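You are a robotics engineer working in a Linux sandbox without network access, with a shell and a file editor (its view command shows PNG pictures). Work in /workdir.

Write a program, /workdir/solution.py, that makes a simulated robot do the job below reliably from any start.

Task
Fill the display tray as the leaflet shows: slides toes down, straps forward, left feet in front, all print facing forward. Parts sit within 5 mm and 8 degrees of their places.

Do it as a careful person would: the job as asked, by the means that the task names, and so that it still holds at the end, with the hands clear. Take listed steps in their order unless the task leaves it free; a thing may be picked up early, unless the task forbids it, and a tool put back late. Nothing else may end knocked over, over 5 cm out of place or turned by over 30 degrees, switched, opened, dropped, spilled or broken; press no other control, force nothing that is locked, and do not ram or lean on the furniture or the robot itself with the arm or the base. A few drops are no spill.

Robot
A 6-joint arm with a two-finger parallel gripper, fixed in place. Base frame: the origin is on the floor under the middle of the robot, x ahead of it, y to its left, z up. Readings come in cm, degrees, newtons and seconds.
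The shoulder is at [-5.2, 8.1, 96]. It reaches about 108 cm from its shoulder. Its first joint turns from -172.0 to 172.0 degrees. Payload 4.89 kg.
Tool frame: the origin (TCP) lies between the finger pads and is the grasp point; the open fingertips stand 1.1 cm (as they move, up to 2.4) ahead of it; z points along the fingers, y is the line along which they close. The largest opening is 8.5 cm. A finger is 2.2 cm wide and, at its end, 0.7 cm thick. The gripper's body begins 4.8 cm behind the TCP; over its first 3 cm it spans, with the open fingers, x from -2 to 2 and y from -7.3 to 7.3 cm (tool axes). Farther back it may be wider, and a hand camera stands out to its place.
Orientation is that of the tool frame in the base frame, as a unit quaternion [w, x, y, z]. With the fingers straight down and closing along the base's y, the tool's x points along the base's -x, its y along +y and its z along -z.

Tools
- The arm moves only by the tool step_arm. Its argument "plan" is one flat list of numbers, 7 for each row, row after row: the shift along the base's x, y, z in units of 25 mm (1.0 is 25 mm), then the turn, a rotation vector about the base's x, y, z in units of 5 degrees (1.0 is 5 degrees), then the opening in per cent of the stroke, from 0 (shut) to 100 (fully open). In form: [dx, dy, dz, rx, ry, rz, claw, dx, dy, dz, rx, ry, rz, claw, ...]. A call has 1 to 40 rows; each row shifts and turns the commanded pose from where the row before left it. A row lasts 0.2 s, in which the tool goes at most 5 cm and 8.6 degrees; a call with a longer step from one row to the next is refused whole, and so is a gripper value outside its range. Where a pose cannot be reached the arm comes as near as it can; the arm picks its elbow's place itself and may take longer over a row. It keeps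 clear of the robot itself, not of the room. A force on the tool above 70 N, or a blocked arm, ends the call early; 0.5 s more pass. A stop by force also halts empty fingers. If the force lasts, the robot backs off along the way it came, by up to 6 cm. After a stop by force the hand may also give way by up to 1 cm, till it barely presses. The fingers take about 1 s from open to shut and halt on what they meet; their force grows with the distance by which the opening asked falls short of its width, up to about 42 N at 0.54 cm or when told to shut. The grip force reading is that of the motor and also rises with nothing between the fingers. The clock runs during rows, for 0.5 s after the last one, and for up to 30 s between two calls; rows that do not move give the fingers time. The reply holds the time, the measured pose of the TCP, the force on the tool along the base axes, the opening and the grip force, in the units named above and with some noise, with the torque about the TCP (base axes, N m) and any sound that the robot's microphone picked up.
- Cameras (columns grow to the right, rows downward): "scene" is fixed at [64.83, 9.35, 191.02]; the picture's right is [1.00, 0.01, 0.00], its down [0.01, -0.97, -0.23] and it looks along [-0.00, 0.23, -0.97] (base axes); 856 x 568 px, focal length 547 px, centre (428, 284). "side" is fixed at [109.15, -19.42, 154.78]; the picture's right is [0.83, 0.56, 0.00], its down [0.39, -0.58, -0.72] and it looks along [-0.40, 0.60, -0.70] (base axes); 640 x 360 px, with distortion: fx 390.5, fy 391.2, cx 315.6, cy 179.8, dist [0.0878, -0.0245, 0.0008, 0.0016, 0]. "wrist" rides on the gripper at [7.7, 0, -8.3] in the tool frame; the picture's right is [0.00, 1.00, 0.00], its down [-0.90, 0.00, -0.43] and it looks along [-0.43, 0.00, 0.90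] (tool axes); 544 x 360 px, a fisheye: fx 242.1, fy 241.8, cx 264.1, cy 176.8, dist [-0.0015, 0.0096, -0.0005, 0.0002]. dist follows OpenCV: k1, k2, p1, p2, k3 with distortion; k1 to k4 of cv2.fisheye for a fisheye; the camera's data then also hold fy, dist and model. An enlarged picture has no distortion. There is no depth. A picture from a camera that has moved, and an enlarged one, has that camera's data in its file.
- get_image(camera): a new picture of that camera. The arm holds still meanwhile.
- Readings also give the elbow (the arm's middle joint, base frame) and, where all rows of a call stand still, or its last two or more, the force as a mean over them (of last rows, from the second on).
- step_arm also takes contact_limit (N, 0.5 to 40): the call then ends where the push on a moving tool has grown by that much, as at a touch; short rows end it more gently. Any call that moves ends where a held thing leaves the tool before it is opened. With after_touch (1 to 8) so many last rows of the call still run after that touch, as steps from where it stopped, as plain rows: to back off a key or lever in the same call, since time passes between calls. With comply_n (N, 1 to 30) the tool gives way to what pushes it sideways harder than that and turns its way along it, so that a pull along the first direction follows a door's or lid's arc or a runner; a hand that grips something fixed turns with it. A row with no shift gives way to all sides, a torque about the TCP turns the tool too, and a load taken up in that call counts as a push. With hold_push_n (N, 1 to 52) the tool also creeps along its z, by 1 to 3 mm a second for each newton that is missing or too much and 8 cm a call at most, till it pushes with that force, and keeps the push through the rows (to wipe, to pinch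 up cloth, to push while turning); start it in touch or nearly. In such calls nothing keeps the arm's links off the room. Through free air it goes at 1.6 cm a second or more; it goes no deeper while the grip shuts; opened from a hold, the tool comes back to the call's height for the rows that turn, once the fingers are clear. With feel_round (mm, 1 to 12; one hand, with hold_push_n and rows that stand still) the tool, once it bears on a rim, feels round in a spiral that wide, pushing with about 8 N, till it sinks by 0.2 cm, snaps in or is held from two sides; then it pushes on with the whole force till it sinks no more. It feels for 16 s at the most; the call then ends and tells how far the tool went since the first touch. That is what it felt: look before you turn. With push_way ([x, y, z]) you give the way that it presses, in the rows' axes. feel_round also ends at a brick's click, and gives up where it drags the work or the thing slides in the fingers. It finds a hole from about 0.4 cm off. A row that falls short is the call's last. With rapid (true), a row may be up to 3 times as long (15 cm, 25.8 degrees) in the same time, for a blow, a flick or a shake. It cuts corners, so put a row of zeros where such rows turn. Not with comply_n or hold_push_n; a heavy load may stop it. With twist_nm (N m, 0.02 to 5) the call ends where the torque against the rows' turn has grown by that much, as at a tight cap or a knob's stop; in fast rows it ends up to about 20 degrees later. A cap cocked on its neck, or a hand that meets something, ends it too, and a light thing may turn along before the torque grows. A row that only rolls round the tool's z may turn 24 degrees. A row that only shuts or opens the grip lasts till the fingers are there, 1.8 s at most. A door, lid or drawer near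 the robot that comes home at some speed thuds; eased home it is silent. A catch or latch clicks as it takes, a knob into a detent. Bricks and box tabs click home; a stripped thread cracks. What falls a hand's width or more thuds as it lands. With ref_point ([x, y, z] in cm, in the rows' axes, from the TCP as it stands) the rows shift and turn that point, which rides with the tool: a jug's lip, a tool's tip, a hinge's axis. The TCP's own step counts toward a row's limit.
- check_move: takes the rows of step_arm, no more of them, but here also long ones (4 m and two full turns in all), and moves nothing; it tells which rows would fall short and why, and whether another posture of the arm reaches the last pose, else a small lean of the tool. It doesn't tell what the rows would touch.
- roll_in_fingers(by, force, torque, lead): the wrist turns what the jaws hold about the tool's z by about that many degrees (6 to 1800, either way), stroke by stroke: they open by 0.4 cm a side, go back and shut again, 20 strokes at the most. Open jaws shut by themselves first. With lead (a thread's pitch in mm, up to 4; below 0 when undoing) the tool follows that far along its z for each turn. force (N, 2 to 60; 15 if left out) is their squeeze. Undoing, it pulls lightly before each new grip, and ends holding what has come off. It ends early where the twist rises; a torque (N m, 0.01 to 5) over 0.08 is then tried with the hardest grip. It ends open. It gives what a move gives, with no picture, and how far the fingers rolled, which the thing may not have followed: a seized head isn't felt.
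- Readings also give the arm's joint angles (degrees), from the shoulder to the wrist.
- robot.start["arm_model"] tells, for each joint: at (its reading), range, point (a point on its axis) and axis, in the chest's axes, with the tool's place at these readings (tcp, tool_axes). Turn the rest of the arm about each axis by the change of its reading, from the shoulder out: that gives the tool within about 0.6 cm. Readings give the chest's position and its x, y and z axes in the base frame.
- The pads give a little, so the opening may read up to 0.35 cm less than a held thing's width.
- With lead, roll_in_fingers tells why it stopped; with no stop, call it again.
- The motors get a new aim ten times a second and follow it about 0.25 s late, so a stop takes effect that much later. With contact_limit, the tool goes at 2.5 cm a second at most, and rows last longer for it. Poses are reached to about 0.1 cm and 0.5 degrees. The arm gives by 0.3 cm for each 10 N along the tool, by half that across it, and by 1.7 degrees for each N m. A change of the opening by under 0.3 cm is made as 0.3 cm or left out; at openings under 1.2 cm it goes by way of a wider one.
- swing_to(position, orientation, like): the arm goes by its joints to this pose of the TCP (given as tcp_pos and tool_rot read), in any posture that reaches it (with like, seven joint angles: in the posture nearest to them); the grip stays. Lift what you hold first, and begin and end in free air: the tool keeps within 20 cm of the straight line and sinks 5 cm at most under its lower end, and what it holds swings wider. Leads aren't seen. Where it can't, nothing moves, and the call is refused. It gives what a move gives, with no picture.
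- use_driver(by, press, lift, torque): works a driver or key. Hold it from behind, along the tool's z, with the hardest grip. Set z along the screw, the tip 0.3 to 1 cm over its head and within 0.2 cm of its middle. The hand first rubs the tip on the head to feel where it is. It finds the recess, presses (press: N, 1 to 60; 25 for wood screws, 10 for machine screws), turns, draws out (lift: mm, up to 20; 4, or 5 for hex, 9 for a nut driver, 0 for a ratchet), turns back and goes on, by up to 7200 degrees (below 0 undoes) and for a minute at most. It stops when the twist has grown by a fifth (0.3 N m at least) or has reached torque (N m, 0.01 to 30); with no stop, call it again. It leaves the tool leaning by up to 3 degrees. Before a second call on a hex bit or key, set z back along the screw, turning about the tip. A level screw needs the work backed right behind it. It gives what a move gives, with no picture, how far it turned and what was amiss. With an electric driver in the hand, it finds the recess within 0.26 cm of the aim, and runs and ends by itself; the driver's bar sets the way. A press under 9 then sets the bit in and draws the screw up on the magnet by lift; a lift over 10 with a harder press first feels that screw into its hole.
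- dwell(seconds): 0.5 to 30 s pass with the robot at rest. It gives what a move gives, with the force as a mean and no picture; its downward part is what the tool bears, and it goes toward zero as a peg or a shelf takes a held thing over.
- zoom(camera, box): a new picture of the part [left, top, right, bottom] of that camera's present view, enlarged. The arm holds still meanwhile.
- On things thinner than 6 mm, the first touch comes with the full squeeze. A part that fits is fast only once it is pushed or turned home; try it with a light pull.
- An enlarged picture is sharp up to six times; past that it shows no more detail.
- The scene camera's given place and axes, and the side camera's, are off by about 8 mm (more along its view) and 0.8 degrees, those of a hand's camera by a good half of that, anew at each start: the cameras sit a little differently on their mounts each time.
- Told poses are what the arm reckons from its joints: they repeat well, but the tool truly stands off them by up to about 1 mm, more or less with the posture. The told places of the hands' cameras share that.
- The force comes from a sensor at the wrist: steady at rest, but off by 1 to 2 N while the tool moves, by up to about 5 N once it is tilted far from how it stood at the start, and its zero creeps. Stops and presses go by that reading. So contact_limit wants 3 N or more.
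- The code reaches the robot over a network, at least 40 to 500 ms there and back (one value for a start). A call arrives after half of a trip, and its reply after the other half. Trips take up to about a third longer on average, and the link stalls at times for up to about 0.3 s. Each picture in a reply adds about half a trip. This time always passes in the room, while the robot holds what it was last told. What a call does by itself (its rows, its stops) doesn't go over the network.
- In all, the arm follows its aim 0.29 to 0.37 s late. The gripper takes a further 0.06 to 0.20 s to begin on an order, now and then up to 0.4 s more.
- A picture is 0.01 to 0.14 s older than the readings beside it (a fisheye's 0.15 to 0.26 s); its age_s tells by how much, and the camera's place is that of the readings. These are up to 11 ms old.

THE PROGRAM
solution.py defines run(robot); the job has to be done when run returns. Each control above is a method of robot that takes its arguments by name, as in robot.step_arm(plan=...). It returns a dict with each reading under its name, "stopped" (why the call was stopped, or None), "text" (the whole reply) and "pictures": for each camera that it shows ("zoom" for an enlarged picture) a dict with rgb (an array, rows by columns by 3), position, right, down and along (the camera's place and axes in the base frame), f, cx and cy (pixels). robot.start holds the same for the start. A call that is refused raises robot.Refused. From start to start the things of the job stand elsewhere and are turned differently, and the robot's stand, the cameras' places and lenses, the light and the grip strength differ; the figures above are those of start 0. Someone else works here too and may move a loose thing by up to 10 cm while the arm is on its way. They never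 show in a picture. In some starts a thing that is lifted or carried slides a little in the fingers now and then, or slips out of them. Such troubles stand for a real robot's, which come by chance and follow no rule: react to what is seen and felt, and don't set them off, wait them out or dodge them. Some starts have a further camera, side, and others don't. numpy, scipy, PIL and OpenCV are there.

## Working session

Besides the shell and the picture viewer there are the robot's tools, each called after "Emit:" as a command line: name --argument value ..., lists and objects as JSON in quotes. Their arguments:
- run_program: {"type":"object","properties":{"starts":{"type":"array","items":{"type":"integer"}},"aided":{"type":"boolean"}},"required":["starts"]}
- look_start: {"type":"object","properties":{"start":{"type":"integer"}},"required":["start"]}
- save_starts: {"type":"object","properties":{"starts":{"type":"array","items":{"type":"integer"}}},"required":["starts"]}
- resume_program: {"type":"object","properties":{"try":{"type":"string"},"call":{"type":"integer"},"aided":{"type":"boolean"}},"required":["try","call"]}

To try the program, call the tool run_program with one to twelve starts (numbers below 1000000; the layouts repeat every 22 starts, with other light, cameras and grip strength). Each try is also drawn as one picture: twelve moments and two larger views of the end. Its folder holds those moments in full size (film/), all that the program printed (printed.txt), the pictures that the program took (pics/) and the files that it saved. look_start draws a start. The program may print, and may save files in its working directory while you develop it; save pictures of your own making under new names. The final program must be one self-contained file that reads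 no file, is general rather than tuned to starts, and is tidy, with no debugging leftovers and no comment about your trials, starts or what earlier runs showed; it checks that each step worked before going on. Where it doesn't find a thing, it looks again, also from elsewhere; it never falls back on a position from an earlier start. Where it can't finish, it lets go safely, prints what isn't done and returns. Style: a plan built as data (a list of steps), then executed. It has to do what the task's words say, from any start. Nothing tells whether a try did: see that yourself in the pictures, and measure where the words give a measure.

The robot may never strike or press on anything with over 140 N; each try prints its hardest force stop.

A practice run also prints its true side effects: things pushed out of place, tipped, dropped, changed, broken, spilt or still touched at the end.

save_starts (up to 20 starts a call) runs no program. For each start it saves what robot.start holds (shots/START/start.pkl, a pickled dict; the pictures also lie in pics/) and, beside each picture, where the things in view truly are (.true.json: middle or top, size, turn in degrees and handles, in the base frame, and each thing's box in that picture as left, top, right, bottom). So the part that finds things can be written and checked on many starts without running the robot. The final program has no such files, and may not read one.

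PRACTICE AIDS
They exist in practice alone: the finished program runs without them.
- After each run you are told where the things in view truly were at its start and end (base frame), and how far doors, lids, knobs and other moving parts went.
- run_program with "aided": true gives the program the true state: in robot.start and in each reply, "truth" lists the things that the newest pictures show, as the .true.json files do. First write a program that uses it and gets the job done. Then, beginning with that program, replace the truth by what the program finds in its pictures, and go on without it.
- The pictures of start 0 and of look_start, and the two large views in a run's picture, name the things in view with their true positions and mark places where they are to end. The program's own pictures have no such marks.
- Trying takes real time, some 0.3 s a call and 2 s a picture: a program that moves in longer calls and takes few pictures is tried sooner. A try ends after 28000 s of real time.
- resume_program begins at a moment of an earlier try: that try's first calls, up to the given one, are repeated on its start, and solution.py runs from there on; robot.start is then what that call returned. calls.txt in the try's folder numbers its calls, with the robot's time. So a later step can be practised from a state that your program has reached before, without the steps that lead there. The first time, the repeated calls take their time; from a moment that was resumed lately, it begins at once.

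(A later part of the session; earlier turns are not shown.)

```bash
cd /workdir && sed -n 1,400p src/e_parts.py
```

```text
# ---------------------------------------------------------------------------------------- the tray

def yaw_of(pose):
    return bearing(pose[:3, 0])


def on_table(pose):
    return shift(*at(pose)[:2], TABLE) @ turn(Z, yaw_of(pose))


def face_grip(x, depth, flip=0, lean=0, tilt=0):
    """The tool's pose on an upright flat thing, with the pads on its faces, depth under its top.

    The tool leans within the thing's plane, and tilts out of it.
    """
    tool = shift(x, 0, -depth) @ DOWN @ turn(Z, flip) @ shift(z=-fingertip(0.3))
    return about((x, 0, 0.9 - depth), turn(Y, lean) @ turn(X, tilt)) @ tool


def tipped(pose, pivot, grip, spare=0.5):
    """The pose of an upright thing, tipped forward about a point as far as the arm's reach asks."""
    poses = [pose @ about(pivot, turn(X, angle)) for angle in range(40)]
    return next((pose for pose in poses if solve_arm(pose @ grip)[1] >= spare), poses[-1])


class Tray(Thing):
    def __init__(self, cell):
        super().__init__(cell, *TRAY_WALLS)

    def look(self, azimuth, pitch, distance, radius, roll=0.0, spot=(0, 0, RIM)):
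        return self.cell.look(apply(self.pose, spot), yaw_of(self.pose) + 90 + azimuth, pitch, distance, radius, roll)

    def sight(self, view):
        """Take the tray's rough pose from a wide view. Returns whether it shows there."""
        view.camera.balance([view])
        middle = at(view.pose) + view.pose[:3, 2] * (TABLE - at(view.pose)[2]) / view.pose[2, 2]
        (score, pose), = scan([view], TRAY_PATTERN, middle, 55, bearing(outward(middle)) + np.arange(-180, 0, 4), 0.6)
        self.locate(pose)
        return score > 0.4

    def calibrate(self):
        """Learn from several views of the tray how the hand's camera is mounted. Returns the views if they fit."""
        camera = self.cell.wrist
        views = [self.look(azimuth, pitch, distance, 20, roll) for azimuth, pitch, distance, roll in
                 ((0, 35, 36, 0), (0, 5, 32, 0), (0, 12, 32, -80), (-70, 35, 32, 0), (70, 35, 32, 0))]
        camera.balance(views)
        (_, pose), = scan(views, TRAY_PATTERN, at(self.pose), 12, yaw_of(self.pose) + np.arange(-20, 21, 2), 0.3)
        error = np.zeros(6)
        for cues, reaches in ((tray_outline, (1.5, 1, 0.6, 0.4, 0.3)), (tray_rim, (0.25, 0.2, 0.15, 0.1, 0.1, 0.1))):
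            numbers, share = adjust(views, cues, lambda v, view: inv(view.told @ nudge(error + v[6:])) @ pose @ nudge(v),
                                    ON_TABLE + (0.5, 0.5, 0.9, 0.6, 0.6, 0.6), reaches)
            pose, error = pose @ nudge(numbers), error + numbers[6:]
        self.locate(pose)
        if share > 0.45:
            camera.error = error
            return views

    def track(self, *views):
        """Bring the pose up to date. Returns False if the tray is not about where it was."""
        riders = [thing for thing in self.cell.things if thing.base in (self, self.cell.arm)]
        boxes = [box for thing in riders for box in thing.boxes(self.pose)]
        rough = fit(views, unhidden(tray_outline, boxes), self.pose, (0.5, 0.5, 0, 0, 0, 2), (0.8, 0.5, 0.3))[0]
        pose, share = max((fit(views, unhidden(tray_rim, boxes), start, (0.2, 0.2, 0, 0, 0, 1), (0.25, 0.15, 0.1, 0.1))
                           for start in (self.pose, rough)), key=share_of)
        if share > 0.3:
            self.locate(pose)
        return share > 0.3

    def find(self):
        """Look where the tray was last seen, then round that place from other sides."""
        if self.track(self.look(0, 5, 30, 19)):
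            return
        last = self.pose
        for azimuth in (0, 40, -40):
            views = [self.look(azimuth, pitch, 44, 30) for pitch in (5, 35)]
            for _, pose in scan(views, TRAY_PATTERN, at(last), 22, yaw_of(last) + np.arange(-46, 47, 2), 0.3, 2):
                self.locate(fit(views, tray_outline, pose, ON_TABLE, (1.5, 1, 0.6))[0])
                if self.track(self.look(0, 5, 30, 19)):
                    return
                self.locate(last)
        raise Trouble("the tray is not to be found")

    def views(self, angles, distance, radius, spot=(0, 0, RIM)):
        """Views of a spot of the tray, with the tray's pose brought up to date."""
        for _ in range(2):
            views = [self.look(*pair, distance, radius, spot=spot) for pair in angles]
            if self.track(*views):
                break
            self.find()
        return views

    def drag(self, way):
        """Take the tray by its front wall and slide it over the table."""
        cell, wall = self.cell, shift(0, WALL / 2 - TRAY_Y, RIM) @ face_grip(0, 2.2)
        cell.travel(shift(z=5) @ self.pose @ wall, 2.4)
        if not self.track(cell.snap(apply(self.pose, (0, 0, RIM)), 25)) or cell.lower(self.pose @ wall) > 0.5:
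            raise Trouble("the fingers did not get onto the tray's wall")
        cell.arm.grip(0)
        cell.go(straight(cell.arm.pose, shift(*way) @ cell.arm.pose, 0.4))
        self.locate(shift(*way) @ self.pose)
        cell.arm.grip(2.4)
        cell.rise(6)
        self.find()


# --------------------------------------------------------------------------------------- the parts

@dataclass(eq=False)
class Hold:
    """A way to take a part: the tool's pose in the part's frame, the opening, and the part's width there."""
    pose: np.ndarray
    gap: float
    width: float = 0.3
    cost: float = 0.0


class Part(Thing):
    """A thing that is found, taken, put on its seat and looked at there.

    One that has fallen, or is not found where it should be, is astray: it is sought in any pose,
    and picked up by whichever of its holds the hand has room for.
    """

    stages = ()                                  # paths of (height over the seat, aim behind it), each after a look
    aims = ((0, 0), (0, 0), (-0.1, 0), (0.1, 0))  # further behind and aside, try by try
    release = 1.5                                # by how much the fingers open there
    ends = (-1, 0.5)                             # between which heights over its end the last path has to stop
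    tolerance = (0.45, 0.45, 0.5, 7, 7, 7)       # along and about its own axes
    least_share = 0.33                           # of its edges, that has to show on the seat
    lying = np.eye(4)                            # how it is best laid on the table
    caution = 0                                  # how much more the last bit of room round the fingers counts
    sag = 1.2                                    # how much higher than planned the table may keep the fingers

    def __init__(self, cell, name, seat, *bounds):
        super().__init__(cell, *bounds)
        self.name, self.tray, self.seat = name, cell.tray, seat
        self.middle = (self.bounds.min((0, 1)) + self.bounds.max((0, 1))) / 2
        self.home = self.hold = None             # where it stood when it was taken, and by which hold
        self.ready = False                       # whether it can go to its seat as it is held
        self.astray = self.done = False
        self.tried = []                          # tool poses that it was sought with in vain, or picked up with astray

    @property
    def grip(self):
        return inv(self.local)

    @property
    def target(self):
        return self.tray.pose @ self.seat

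    def locate(self, pose, base=None, astray=False):
        super().locate(pose, base)
        self.astray = astray

    def ease(self):
        return 0.0

    def advance(self):
        """Take the next step toward the seat. Returns whether the part sits well."""
        if self.astray:
            self.rescue()
        elif self.base is None:
            self.take()
        elif self.base is not self.tray and self.ready:
            self.put()
        elif self.base is not self.tray:
            self.set_down()
        elif not self.sits() and not self.astray:
            self.mend()
        return self.done

    def find(self):
        """Look where the part was last seen, then wider and from other sides."""
        if self.pose is not None and self.examine(self.pose):
            return
        for views in self.cell.lookouts(self):
            if any(self.examine(pose) for pose in self.candidates(views)):
                return
        self.astray = self.pose is not None
        raise Trouble("it is not to be found")

    def in_sight(self, cues, pose):
        """The cues, without what other things hide of the part at this pose."""
        return unhidden(cues, self.cell.obstacles(self, seen_from=pose))

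    def approach(self, tool, gap):
        """Come in along the fingers, gently."""
        arm, start = self.cell.arm, drawn_in(tool @ shift(z=-5), 0.5)
        self.cell.travel(start, gap)
        arm.follow(straight(start, tool, 0.5), touch=6)
        if norm(at(arm.pose) - at(tool)) > 0.6:
            arm.follow(straight(arm.pose, start, 1.0))
            raise Trouble("the fingers met something on their way to it")

    def seize(self, hold, ready):
        self.hold, self.ready = hold, ready
        self.locate(self.pose, self.cell.arm)
        self.cell.arm.grip(0)

    def goal(self, height, behind=0.0, aside=0.0):
        """The tool's pose that has the held part this far over and behind its seat, and along its own x."""
        return shift(*(height * Z + behind * self.tray.pose[:3, 1])) @ self.target @ shift(aside) @ self.grip

    @property
    def entry(self):
        return self.goal(*self.stages[0][0])

    def bring(self):
        self.cell.travel(drawn_in(self.entry, 0.5))

    def put(self):
        """Lower the part to its seat. Where it catches, lift it, look again and aim a little differently."""
        self.bring()
        for aim in self.aims:
            if all(self.feed(stage, *aim) for stage in self.stages):
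                return self.let_go(self.target, self.tray)
            self.cell.rise(max(0, (at(self.entry) - at(self.cell.arm.pose))[2]), 1.0)
        self.ready = False
        raise Trouble("it catches on its way in")

    def feed(self, stage, further, aside):
        self.align()
        start, *path = (self.goal(height, behind + further, aside) for height, behind in stage)
        self.cell.arm.settle(start)
        low, high = self.ends if stage is self.stages[-1] else Part.ends
        return low < self.cell.lower(*path) < high

    def let_go(self, pose, base=None):
        self.cell.arm.grip(self.hold.width + self.release)
        self.locate(pose, base)
        self.cell.rise(6.5)

    def judge(self, views):
        """Measure the part on its seat, and note whether it sits well. Returns its pose and the share that shows."""
        pose, share = self.measure(views)
        error = inv(self.target) @ pose
        self.done = share > self.least_share and all(abs(np.r_[at(error), rotation_vector(error)]) < self.tolerance)
        return pose, share

    def sits(self):
        """Look at the part on its seat, and tell whether it sits well."""
        spot = np.maximum(at(self.seat), (-99, -99, RIM))
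        pose, share = self.judge(self.tray.views(self.checks, 28, 18, spot))
        if self.done or share > (0.7 if self.astray else self.least_share):
            self.locate(pose, self.tray)
        else:
            self.locate(self.pose, astray=True)
        return self.done

    def seize_seated(self):
        hold = max(self.mendings, key=lambda hold: reachable(self.pose @ hold.pose, 0))
        self.approach(self.pose @ hold.pose, hold.gap)
        self.seize(hold, True)

    def mend(self):
        """Lift out a part that is only nearly seated, to put it in again."""
        self.seize_seated()
        self.cell.rise(self.stages[0][0][0], 1.0)

    def rescue(self):
        """See whether the part has fallen onto its seat or back to where it stood. If not, seek it and pick it up."""
        def near(pose):
            return pose is not None and norm((at(pose) - at(self.pose))[:2]) < 8

        if near(self.target):
            self.sits()
        if not self.astray or near(self.home) and self.examine(self.home):
            return
        self.hunt()
        if self.lies_well() and self.examine(on_table(self.pose)):
            return
        hold, tool = self.best_hold()
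        self.tried.append(tool)
        self.approach(tool, hold.gap)
        self.pick_up(hold)

    def pick_up(self, hold):
        self.seize(hold, False)
        self.cell.rise(4, 0.5)

    def lies_well(self):
        return False

    def hunt(self):
        """Find the part round the place where it was lost, however it lies."""
        cell, size = self.cell, norm(self.bounds.max((0, 1)) - self.middle)
        seeds = [shift(z=-share * self.height_at(self.pose)) @ self.pose for share in (0, 0.4, 0.8, 1.2)]
        spot = np.r_[apply(self.pose, self.middle)[:2], TABLE + 5]
        flips = [about(self.middle, turn(*flip)) for flip in ((X, 0), (X, 180), (Y, 180), (Z, 180), (Y, 90), (Y, -90))]
        boxes = cell.obstacles(self)
        decoys = [box for part in cell.parts.values() if part is not self and part.pose is not None
                  and self.colour and part.colour == self.colour for box in part.boxes()]
        for azimuths, distance, radius in (((-100, -45, 0, 45, 100), 40, 24), ((-70, 0, 20, 70), 48, 40)):
            wide = cell.look_about(spot, azimuths, 40, distance, radius)
            for rough in Hunt(self.appearance, wide, boxes, decoys).best(seeds, 2):
                views = cell.look_about(apply(rough, self.middle), (80, 10, 0, -80), 42, 20 + size, 3 + 1.2 * size)
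                hunt = Hunt(self.appearance, views, boxes, decoys)
                poses = hunt.best([rough @ flip for flip in flips], 3)
                fits = [fit(views, self.in_sight(self.loose_cues, pose), pose, (1, 1, 1, 8, 8, 8))
                        for pose in [rough, *poses[1:]] + [poses[0] @ flip for flip in flips]]
                pose, share = max(fits, key=lambda item: item[1] + hunt.score(item[0][None])[0])
                if share > 0.45 and hunt.score(pose[None])[0] > 0.1:
                    return self.locate(pose, astray=True)
        raise Trouble("it is not to be found")

    def leaves_room(self, grip, gap):
        """Whether the open hand stays clear of the part itself."""
        balls = hand_balls(gap)
        return all(distance_to(apply(grip, balls[:, :3]), [(np.eye(4), *box) for box in self.bounds]) > balls[:, 3])

    def times_tried(self, tool):
        return sum(norm(at(tool) - at(other)) < 3 and tool[:3, 2] @ other[:3, 2] > 0.9 for other in self.tried)

    def costs(self):
        return [hold.cost for hold in self.holds]

    def best_hold(self):
        """The hold for which the hand has most room, and the tool's pose for it."""
        def worth(room):
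            return room + self.caution * min(room, 0.3)

        cell, options = self.cell, []
        for hold, cost in zip(self.holds, self.costs()):
            tool = self.pose @ hold.pose
            if tool[2, 2] > -0.25 or not reachable(tool) or (rise := dip(tool, hold.gap, hold.width)) > self.sag:
                continue
            tool = shift(z=rise) @ tool
            options.append((cost + 0.6 * (1 + tool[2, 2]) + 0.3 * rise + 0.5 * self.times_tried(tool), hold, tool))
        best = (-99, None, None)
        for cost, hold, tool in sorted(options, key=lambda option: option[0]):
            way = [(pose, hold.gap) for pose in (tool, tool @ shift(z=-2.5), tool @ shift(z=-5))]
            way += [(tool, gap) for gap in span(hold.width, hold.gap, 0.8)[:-1]]
            room = 0.8
            for pose, gap in way + [(shift(z=4) @ way[2][0], hold.gap)]:
                if worth(room) - cost > best[0]:
                    room = min(room, cell.room(drawn_in(pose, 0.5), gap, self))
            if room > -0.6 and worth(room) - cost > best[0]:
                best = (worth(room) - cost, hold, tool)
        if best[1] is None:
            raise Trouble("the hand has no room to take it")
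        return best[1:]

    def laid(self, grip):
        """The ways to lay the part down from this grip, the truest first; from a slanting one it topples flat."""
        poses = [turn(axis, angle) @ self.lying @ shift(*-self.middle)
                 for angle in (0, 25, -25, 50, -50, 65, -65) for axis in (X, Y)]
        return [(k, pose) for k, pose in enumerate(poses) if k != 1 and (pose @ grip)[2, 2] < -0.3]

    def rest(self):
        """A pose on bare table in which the hand can leave the part."""
        spots = self.cell.bare_spots(self)
        for (_, laid), spot in product(self.laid(self.grip), spots[::1 + len(spots) // 600]):
            pose = shift(z=-self.height_at(spot @ laid)) @ spot @ laid
            rise = dip(pose @ self.grip, self.hold.gap)
            if rise < 1.5 and self.cell.room(shift(z=rise) @ pose @ self.grip, self.hold.gap) > 1.5:
                return shift(z=rise) @ pose
        raise Trouble("there is no room to lay it down")

    def lay(self, pose):
        cell = self.cell
        cell.travel(drawn_in(shift(z=4) @ pose @ self.grip, 0.5))
        cell.lower(pose @ self.grip, limit=4)
        self.open_and_leave(pose)

    def open_and_leave(self, pose):
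        arm = self.cell.arm
        arm.grip(self.hold.gap)
        self.locate(pose)
        self.cell.go([drawn_in(tool, 0.5) for tool in straight(arm.pose, arm.pose @ shift(z=-6), 1.5)])


class Upright(Part):
    """A flat part that stands upright in a holder and is pinched by its faces."""

    checks = ((0, 5), (25, 45))
    play = (0.05, 0.2, 0.05, 0, 0.3, 0.5)        # how far it may seem to lie off its grip

    def __init__(self, cell, name, seat, holder, *bounds):
        super().__init__(cell, name, seat, *bounds)
        self.holder, self.half, self.height = holder, self.bounds[..., 0].max(), -self.bounds[..., 2].min()

    def take(self):
        self.find()
        cell, grip, self.home = self.cell, self.usual.pose, self.pose
        fingers = at(grip @ shift(z=fingertip(0.3)))
        cell.travel(tipped(shift(z=4.5) @ self.pose, fingers, grip) @ grip, self.usual.gap)
        view = cell.snap(at(self.pose), 9)
        pose, share = fit([view], self.cues, self.pose, (0.1, 0.5, 0, 0, 0, 1), (0.4, 0.3, 0.2, 0.12))
        if share < 0.4:
            raise Trouble("it has moved")
        if cell.lower(tipped(pose, fingers, grip) @ grip) > 0.5:
            raise Trouble("the fingers met something over it")
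        self.locate(tipped(pose, (0, -1.8, TABLE - at(pose)[2]), grip, 1.3))
        cell.go(straight(cell.arm.pose, self.pose @ grip, 0.5, 1.5))
        self.seize(self.usual, True)
        cell.go(straight(cell.arm.pose, cell.arm.pose @ shift(z=-3), 1.0))

    def seize(self, hold, ready):
```

```bash
cd /workdir && sed -n 401,790p src/e_parts.py
```

```text
        """The pads turn the part square to themselves, and bring it to the middle."""
        super().seize(hold, ready)
        across = max(self.local[:3, :2].T, key=lambda axis: abs(axis[1]))
        axis = np.cross(across * np.sign(across[1]), Y)
        self.local = about((0, 0, 1.5), turn(unit(axis), np.degrees(np.arcsin(norm(axis))))) @ self.local
        self.local[1, 3] = 0

    def align(self):
        """Measure the held part and the tray in one picture, so that the camera's errors cancel."""
        view = self.cell.snap(at(self.pose) - self.height * Z, 30)
        if not self.tray.track(view):
            raise Trouble("the tray has moved")
        local, share = fit([view], self.cues, self.local, self.play, (0.3, 0.2, 0.12, 0.08), held=True)
        self.local = local if share > 0.4 else self.local


# --------------------------------------------------------------------------------------- the cards

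class Card(Upright):
    colour, caution, sag, ends, least_share = None, 3, 0.15, (-1, 3), 0.47
    aims = ((0, 0), (0, 0.25), (0, -0.25), (-0.1, 0), (0.1, 0))

    def __init__(self, cell, name, seat, holder, ring, slots, front=None):
        half, _, bottom = ring[2]
        super().__init__(cell, name, seat, holder, ((-half, -0.2, bottom), (half, 0.2, 0)))
        self.appearance, self.loose_cues = card_appearance(ring, slots, front), card_cues(ring, slots, bool(front))
        self.footprint, self.mendings = (2 * half + 2, 5), [self.usual]

    def stand(self, pose):
        self.locate(pose)
        self.holder.locate(on_table(pose))

    def measure(self, views):
        return fit(views, self.seated_cues, self.target, (0.5, 0.5, 0.5, 4, 4, 4))

    def rim(self, side):
        """The middle of the edge that lies this many degrees round from the top, half its length, and the way across."""
        half, across = (self.half, self.height) if side % 180 == 0 else (self.height / 2, 2 * self.half)
        return shift(z=-self.height / 2) @ turn(Y, side) @ shift(z=across / 2), half, across

    @cached_property
    def holds(self):
        holds = []
        for side in (0, 90, -90, 180):
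            rim, half, _ = self.rim(side)
            places = [(x, depth) for depth in (1.9, 1.0) for x in span(depth - half, half - depth, 2 + half / 8)]
            for (x, depth), flip, lean, tilt in product(places, (0, 180), (0, 25, -25, 45, -45), (0, 18, -18, 35, -35)):
                pose, gap = rim @ face_grip(x, depth, flip, lean, tilt), 1.7 + abs(tilt) / 40 * (depth > 1)
                cost = abs(side) / 400 + abs(x) / 50 + abs(lean) / 300 + abs(tilt) / 70 + (1.9 - depth) / 3
                if self.leaves_room(pose, gap):
                    holds.append(Hold(pose, gap, cost=cost))
        return holds

    def jam(self):
        """The card's lowest corner and, if it stands a little askew between the tray's walls, by how much."""
        corner = min(self.points(99), key=lambda point: apply(self.pose, point)[2])
        x, y, z = self.pose[2, :3]
        skew = (np.degrees(np.arctan2(x, z)) + 45) % 90 - 45
        inside = all(abs(apply(inv(self.tray.pose) @ self.pose, corner)) < (TRAY_X + 0.3, TRAY_Y, RIM))
        return corner, skew * (inside and abs(y) < 0.35 and abs(skew) < 12)

    def costs(self):
        """A jammed card is taken near its high end."""
        pull = 0.5 if self.jam()[1] else 0
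        return [hold.cost - pull * at(self.pose @ hold.pose)[2] for hold in self.holds]

    def pick_up(self, hold):
        """Push a jammed card plumb before lifting it. If something else comes up with a card, put both back."""
        cell, pose, (corner, skew) = self.cell, self.pose, self.jam()
        arm, start, unloaded = cell.arm, cell.arm.pose, cell.arm.force[2]
        self.seize(hold, False)
        if skew:
            cell.lower(self.pose @ about(corner, turn(Y, skew)) @ self.grip, limit=15)
        for height in (2, 2 + max(0, self.height_at(pose) - self.height_at(self.pose))):
            cell.rise(height, 0.5)
            if overloaded := unloaded - arm.force[2] > CARD_WEIGHT * 2 * self.half * self.height + 0.45:
                break
        if overloaded or arm.width > hold.width + 0.2:
            cell.lower(start, limit=8)
            self.open_and_leave(pose)
            self.astray = True
            raise Trouble("something else came up with it")

    def footings(self):
        return self.cell.bare_spots(self)

    def held_side(self):
        """The edge over which the fingers reach."""
        def remoteness(side):
            tool = inv(self.rim(side)[0]) @ self.grip @ shift(z=fingertip(0.3))
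            return 3 * tool[2, 2] - at(tool)[2] + abs(side) / 100
        return min((0, 90, -90, 180), key=remoteness)

    def stand_down(self, stand, grips):
        """Lower the held card, posed as stand, onto a footing where the hand has room for these grips. Returns that."""
        cell, body = self.cell, apply(stand, self.points(2))
        tools, boxes = [stand @ grip for grip in (self.grip, *grips)], cell.obstacles(self.holder)
        for least, spot in product((2, 0.8), self.footings()):
            if (all(cell.room(shift(z=z) @ spot @ tool, 2.5) > least for tool in tools for z in (0, 7))
                    and distance_to(apply(spot, body), boxes).min() > 0.4):
                cell.travel(shift(z=7) @ spot @ tools[0])
                for ground in (spot, on_table(spot)):
                    if (left := cell.lower(shift(z=-0.5) @ ground @ tools[0], limit=9)) > 0.2:
                        break
                if left > 5:
                    raise Trouble("it met something over the table")
                return ground
        raise Trouble("there is no room to stand it")

    def set_down(self):
        """Stand the card on the table and slide the loosened fingers along its edge: to the corner that is nearer
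        the top or, on the top edge, to the usual hold."""
        if self.symmetric and self.local[1, 1] < 0:
            self.local = self.local @ turn(Z, 180)
        cell, side = self.cell, self.held_side()
        rim, half, across = self.rim(side)
        flip, way = 180 * (self.local[1, 1] < 0), -np.sign(side)
        x, depth = (way * (half - 1.4), 2.1) if side else self.pinch
        level, askew, final = (rim @ face_grip(x, depth, flip, *angles) for angles in ((0, 0), (0, 32), (45 * way, 0)))
        path, stand = straight(self.grip, level, 0.8, 4), shift(z=across) @ inv(rim)
        spot = self.stand_down(stand, [level, askew, final])
        cell.arm.grip(1.3)
        self.locate(spot @ stand, astray=True)
        cell.go([self.pose @ tool for tool in path])
        cell.arm.grip(2.5)
        cell.go(straight(cell.arm.pose, self.pose @ askew, 0.8, 4))
        self.locate(spot @ shift(self.sight_standing(spot, stand)) @ stand, astray=True)
        cell.go(straight(cell.arm.pose, self.pose @ final, 0.8, 4))
        self.seize(self.usual, not side)
        cell.rise(3)

    def sight_standing(self, spot, stand):
        """How far along its lower edge the card stands from the spot. It may lean between the open fingers."""
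        view = self.cell.snap(apply(self.cell.arm.pose, (4, 0, 6)), 12)

        def fitted(guess):
            numbers, share = adjust([view], self.loose_cues, lambda v, _: inv(view.pose) @ spot @ nudge(guess + v) @ stand,
                                    (0.7, 0.4, 0, 3, 0, 3), (0.7, 0.5, 0.3, 0.2, 0.12, 0.12))
            return share, guess[0] + numbers[0]

        share, offset = max(map(fitted, grid(span(-2, 2, 0.8), [0], [0], (-4, 0, 4), [0], [0])))
        return offset if share > 0.4 else 0


class Divider(Card):
    symmetric = True

    def __init__(self, cell, name, seat, holder, half, slots):
        super().__init__(cell, name, seat @ shift(z=FLOOR + DIVIDER_HEIGHT), holder, card_ring(half, DIVIDER_HEIGHT, 0), slots)
        self.cues, self.seated_cues = divider_cues(half), divider_cues(half, 2)

    def examine(self, pose):
        views = [self.cell.look(at(pose) - Z, yaw_of(pose) + azimuth, *rest) for azimuth, *rest in self.looks]
        (_, pose), = scan(views, divider_pattern(self.half), at(pose), 1.6, yaw_of(pose) + span(-4, 4, 0.5), 0.07)
        pose = pose @ shift(z=STAND + self.height)
        pose, share = fit(views, self.in_sight(self.cues, pose), pose, (1, 1, 0, 0, 0, 3), (0.5, 0.3, 0.2, 0.12, 0.12))
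        if share > 0.6:
            self.stand(pose)
        return share > 0.6


class LongDivider(Divider):
    looks = ((90, 40, 27, 17), (90, 0, 27, 17))
    pinch = (3.4, 2.5)
    usual = Hold(face_grip(*pinch), 2.5)
    stages = ([(11.4, 0), (6.6, 0)], [(6.6, 0), (-0.1, 0)])
    tolerance = (0.45, 0.45, 0.5, 5, 1.5, 1.5)

    def __init__(self, cell, name, stand):
        super().__init__(cell, name, shift(0, DIVIDER_Y), stand, LONG, LONG_SLOTS)

    def rescue(self):
        """Nothing keeps this card plumb in the tray, so it is put in anew even if it has fallen onto its seat."""
        super().rescue()
        if self.done:
            self.done = False
            self.mend()

    def footings(self):
        """While the slides fill the table, the card is best stood across the top of its holder."""
        top = self.holder.pose @ shift(z=HOLDER_HEIGHT)
        return [top @ turn(Z, flip + angle) for angle in (10, -10, 20, -20) for flip in (0, 180)] + super().footings()

    def candidates(self, views):
        found = scan(views, divider_pattern(LONG), at(self.tray.pose), 35, np.arange(180), 0.14, 3)
        return [pose @ turn(Z, 0 if pose[:3, 1] @ outward(at(pose)) > 0 else 180) @ shift(z=STAND + self.height)
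                for _, pose in found]


class ShortDivider(Divider):
    looks = ((-80, 35, 24, 11), (0, 5, 22, 11))
    pinch = (-2.5, 2.2)
    usual = Hold(face_grip(*pinch), 1.8)
    stages = ([(11.4, 0), (-0.1, 0)],)

    def __init__(self, cell, name, column, rack):
        super().__init__(cell, name, shift(column * COLUMN, DIVIDER_Y) @ turn(Z, 90), rack, SHORT, SHORT_SLOTS)
        self.in_rack = shift(0, -column * RACK_PITCH, STAND + DIVIDER_HEIGHT)

    def racked(self):
        return [part for part in self.cell.parts.values()
                if isinstance(part, ShortDivider) and part.base is None and (part is self or not part.astray)]

    def candidates(self, views):
        pattern = divider_pattern(SHORT, [at(part.in_rack)[1] for part in self.racked()])
        yaws = yaw_of(self.tray.pose) + np.arange(-10, 150, 2)
        return [pose @ self.in_rack for _, pose in scan(views, pattern, at(self.tray.pose), 60, yaws, 0.14, 3)]

    def stand(self, pose):
        self.holder.locate(pose @ inv(self.in_rack))
        for part in self.racked():
            part.locate(self.holder.pose @ part.in_rack)


class Header(Card):
    symmetric, pinch = False, (0, 2.8)
    usual = Hold(face_grip(*pinch), 4.0)
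    cues = seated_cues = staticmethod(header_cues)
    tolerance = (0.45, 0.7, 0.45, 5, 3, 3)
    stages = ([(8, -0.2), (5.0, -0.2)], [(5.0, 0.08), (-0.7, 0.08)])
    aims, ends = ((0, 0), (0, 0), (-0.15, 0), (0, 0.25), (0, -0.25)), (0.15, 3.5)

    def __init__(self, cell, name, stand):
        super().__init__(cell, name, shift(0, SLOT_Y, SLOT_FLOOR + HEADER_HEIGHT), stand,
                         card_ring(HEADER, HEADER_HEIGHT, 1.3), [], HEADER_FRONT)

    def candidates(self, views):
        found = scan(views, HEADER_PATTERN, at(self.tray.pose), 40, yaw_of(self.tray.pose) + np.arange(-70, 70, 2), 0.3)
        return [pose @ shift(z=STAND + self.height) for _, pose in found]

    def examine(self, pose):
        views = [self.cell.look(at(pose) - 5 * Z, yaw_of(pose) + azimuth, pitch, 34, 19)
                 for azimuth, pitch in ((75, 50), (110, 25))]
        (_, pose), = scan(views, HEADER_PATTERN, at(pose), 3, yaw_of(pose) + span(-6, 6, 1), 0.2)
        pose = pose @ shift(z=STAND + self.height)
        pose, share = fit(views, self.in_sight(self.cues, pose), pose, (1, 1, 0.1, 2, 0, 4),
                          (1, 0.7, 0.5, 0.3, 0.2, 0.12))
        if share > 0.55:
            self.stand(pose)
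        return share > 0.55

    def reached(self, foot, spare=0.5):
        """The tool's pose that has the card's lower edge at foot, with the card tipped as far as the reach asks."""
        return tipped(foot @ shift(z=self.height), -self.height * Z, self.grip, spare) @ self.grip

    def goal(self, *aim):
        return self.reached(super().goal(*aim) @ self.local @ shift(z=-self.height))

    def feed(self, stage, *aim):
        """A card that has slid down in the fingers meets the wall in front of its slot early, and so shows how far."""
        fed = super().feed(stage, *aim)
        slid = at(inv(self.target) @ self.pose)[2] - (RIM - SLOT_FLOOR)
        if not fed and stage is self.stages[0] and slid < 2.3:
            self.local = self.local @ shift(z=-slid)
        return fed

    def bring(self):
        """Lift the card and come in from behind, over the back wall."""
        end = self.target @ shift(0, 0.2, 8.8 - self.height)
        foot = self.pose @ shift(z=-self.height)
        beside, behind, _ = apply(inv(end), at(foot))
        if behind < -2 or abs(beside) > 25:
            foot = end @ shift(0, 4, 2)
            self.cell.travel(self.reached(foot, 0.8))
        start = shift(z=at(foot)[2] - TABLE) @ on_table(foot)
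        above = shift(z=max(0, at(end)[2] - at(start)[2])) @ start
        self.cell.go([self.reached(foot, 0.8) for foot in straight(start, above, 1.5) + straight(above, end, 1.5, 3)])


# --------------------------------------------------------------------------------------- the clips

def end_grip(height, width, tilt=0, flip=0):
    """Across a clip's width, with the fingertips at this height, and the tool tilted toward the front."""
    tool = shift(z=height) @ DOWN @ turn(Z, 90 + flip) @ shift(z=-fingertip(width))
    return Hold(about((0, 0, height + 0.6), turn(X, tilt)) @ tool, width + 1.4, width)


class Rail(Thing):
    """The clips sit in a row on its blade, with the star at the right end."""

    def __init__(self, cell):
        super().__init__(cell, ((-14, -2, 0), (14, 2, 1)), ((-14, -0.4, 0), (14, 0.4, CLIP_ON_RAIL)))

    def inspect(self):
        """Look along the rail, and lay it through the clips. Returns the view, and their rough poses by colour."""
        view = self.cell.look(at(self.pose) + 3 * Z, yaw_of(self.pose) + 90, 45, 26, 19)
        yaws = yaw_of(self.pose) + span(-24, 24, 6)
        found = {colour: pose for colour in (*COLUMNS, "red") for score, pose in
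                 scan([view], clip_pattern(colour), at(self.pose), 16, yaws, 0.15) if score > 0.6}
        if "red" in found:
            ways = [-apply(inv(found["red"]), at(pose)) for pose in found.values()]
            way = max((way for way in ways if way[0] > 8 and abs(bearing(way)) < 15), key=norm, default=X)
            self.locate(found["red"] @ turn(Z, bearing(way)) @ shift(-2 * RAIL_PITCH))
        return view, found


class Clip(Upright):
    usual = Hold(face_grip(0, 0.75), 2.4, 0.7)
    mendings = [end_grip(-CLIP_BLOCK - 0.05, 2 * CLIP_HALF, 0, flip) for flip in (0, 180)]
    across = (-1.8, 2 * CLIP_HALF)               # where, and how wide, it is taken when it lies astray
    stages = ([(3.4, -0.3), (2.15, -0.3), (2.15, 0.12), (1.3, 0.12)],)
    checks, ends, release = ((0, 50),), (-1, 0.3), 0.6
    play = (0.04, 0.2, 0.6, 0, 6, 1)
    lying, footprint = turn(X, -90), (10, 10)

    def __init__(self, cell, name, colour, seat, rail):
        body = np.vstack(clip_parts(colour))
        super().__init__(cell, name, seat @ shift(z=CLIP_BLOCK), rail, (body.min(0), body.max(0)))
        self.colour, self.appearance = colour, clip_appearance(colour)
        self.cues = self.loose_cues = clip_cues(colour)

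    def candidates(self, views):
        yaws = yaw_of(self.tray.pose) + np.arange(-90, 90, 10)
        (_, star), = scan(views, clip_pattern("red"), at(self.tray.pose), 45, yaws, 0.2)
        self.holder.locate(star @ shift(-2 * RAIL_PITCH))
        return [star @ shift(z=CLIP_ON_RAIL)]

    def stand(self, pose):
        self.locate(pose)

    def examine(self, _):
        """Look for the clip along the rail."""
        view, found = self.holder.inspect()
        if (pose := found.get(self.colour)) is None:
            return False
        views = [view, self.cell.look(at(pose) + 4 * Z, yaw_of(pose) + 180, 12, 18, 6)]
        (_, pose), = scan(views, clip_pattern(self.colour), at(pose), 1.5, yaw_of(pose) + span(-9, 9, 3), 0.1)
        pose, share = fit(views, self.cues, pose @ shift(z=CLIP_ON_RAIL), (1, 1, 0, 0, 0, 6),
                          (0.4, 0.3, 0.2, 0.12, 0.12))
        if share > 0.45:
            self.locate(pose)
        return share > 0.45

    def align(self):
        close = self.cell.snap(at(self.pose) - 2 * Z, 6)
        if not self.tray.track(close, self.cell.snap(at(self.pose), 30)):
            raise Trouble("the tray has moved")
        play = self.play if self.hold is self.usual else (0.05, 0.2, 0.3, 4, 0, 0)
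        local, share = fit([close], self.cues, self.local, play, (0.7, 0.4, 0.3, 0.2, 0.12, 0.08), held=True)
        self.local = local if share > 0.4 else self.local

    def measure(self, views):
        return fit(views, lambda eye: [(self.colour, CLIP_FACE)], self.target, (0.7, 0, 0.7, 0, 4, 0),
                   (1.4, 0.8, 0.5, 0.3, 0.2, 0.12))

    def mend(self):
        """A clip that stays high stands on the strap of the slide behind it. Any other is slid along the wall."""
        if at(self.local)[2] > at(self.seat)[2] + 0.3:
            return self.cell.parts[f"{self.colour} left slide"].push_back()
        self.local[2, 3] = at(self.seat)[2]
        self.seize_seated()
        self.cell.lower(self.goal(0), limit=8)
        self.let_go(self.target, self.tray)

    def fits_seat(self, grip):
        return -0.05 < grip[1, 2] < 0.8 and grip[2, 2] < 0

    @cached_property
    def holds(self):
        holds = [end_grip(*self.across, tilt, flip) for tilt in range(-165, 181, 15) for flip in (0, 180)]
        return [replace(hold, cost=0 if self.fits_seat(hold.pose) else 0.5 + self.laid(hold.pose)[0][0] / 25)
                for hold in holds if self.laid(hold.pose)]

    def seize(self, hold, ready):
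        super().seize(hold, self.fits_seat(hold.pose))

    def set_down(self):
        self.lay(self.rest())
        self.astray = True


class Star(Clip):
    """The header leans either way in its slot, so the star's long leg first pushes it to the back."""

    usual = Hold(face_grip(0, -1.4), 2.4, 0.7)
    mendings, mend = [usual], Part.mend
    across = (STAR_MIDDLE - 0.6, 2 * STAR_RADIUS)
    stages = ([(3.4, -0.7), (2.15, -0.7), (2.15, 0.45), (1.0, 0.45), (-0.7, 0.15)],)
    ends, tolerance = (0.3, 1.2), (0.45, 0.7, 0.45, 8, 8, 8)

    def __init__(self, cell, name, rail):
        super().__init__(cell, name, "red", shift(STAR_X, SLOT_Y, SLOT_FLOOR + HEADER_HEIGHT), rail)

    def goal(self, *aim):
        return tipped(super().goal(*aim) @ self.local, -2.2 * Z, self.grip) @ self.grip

    def measure(self, views):
        return fit(views, self.cues, self.target, (0.7, 0.1, 0.7, 0, 4, 0), (1.4, 0.8, 0.5, 0.3, 0.2, 0.12))
```

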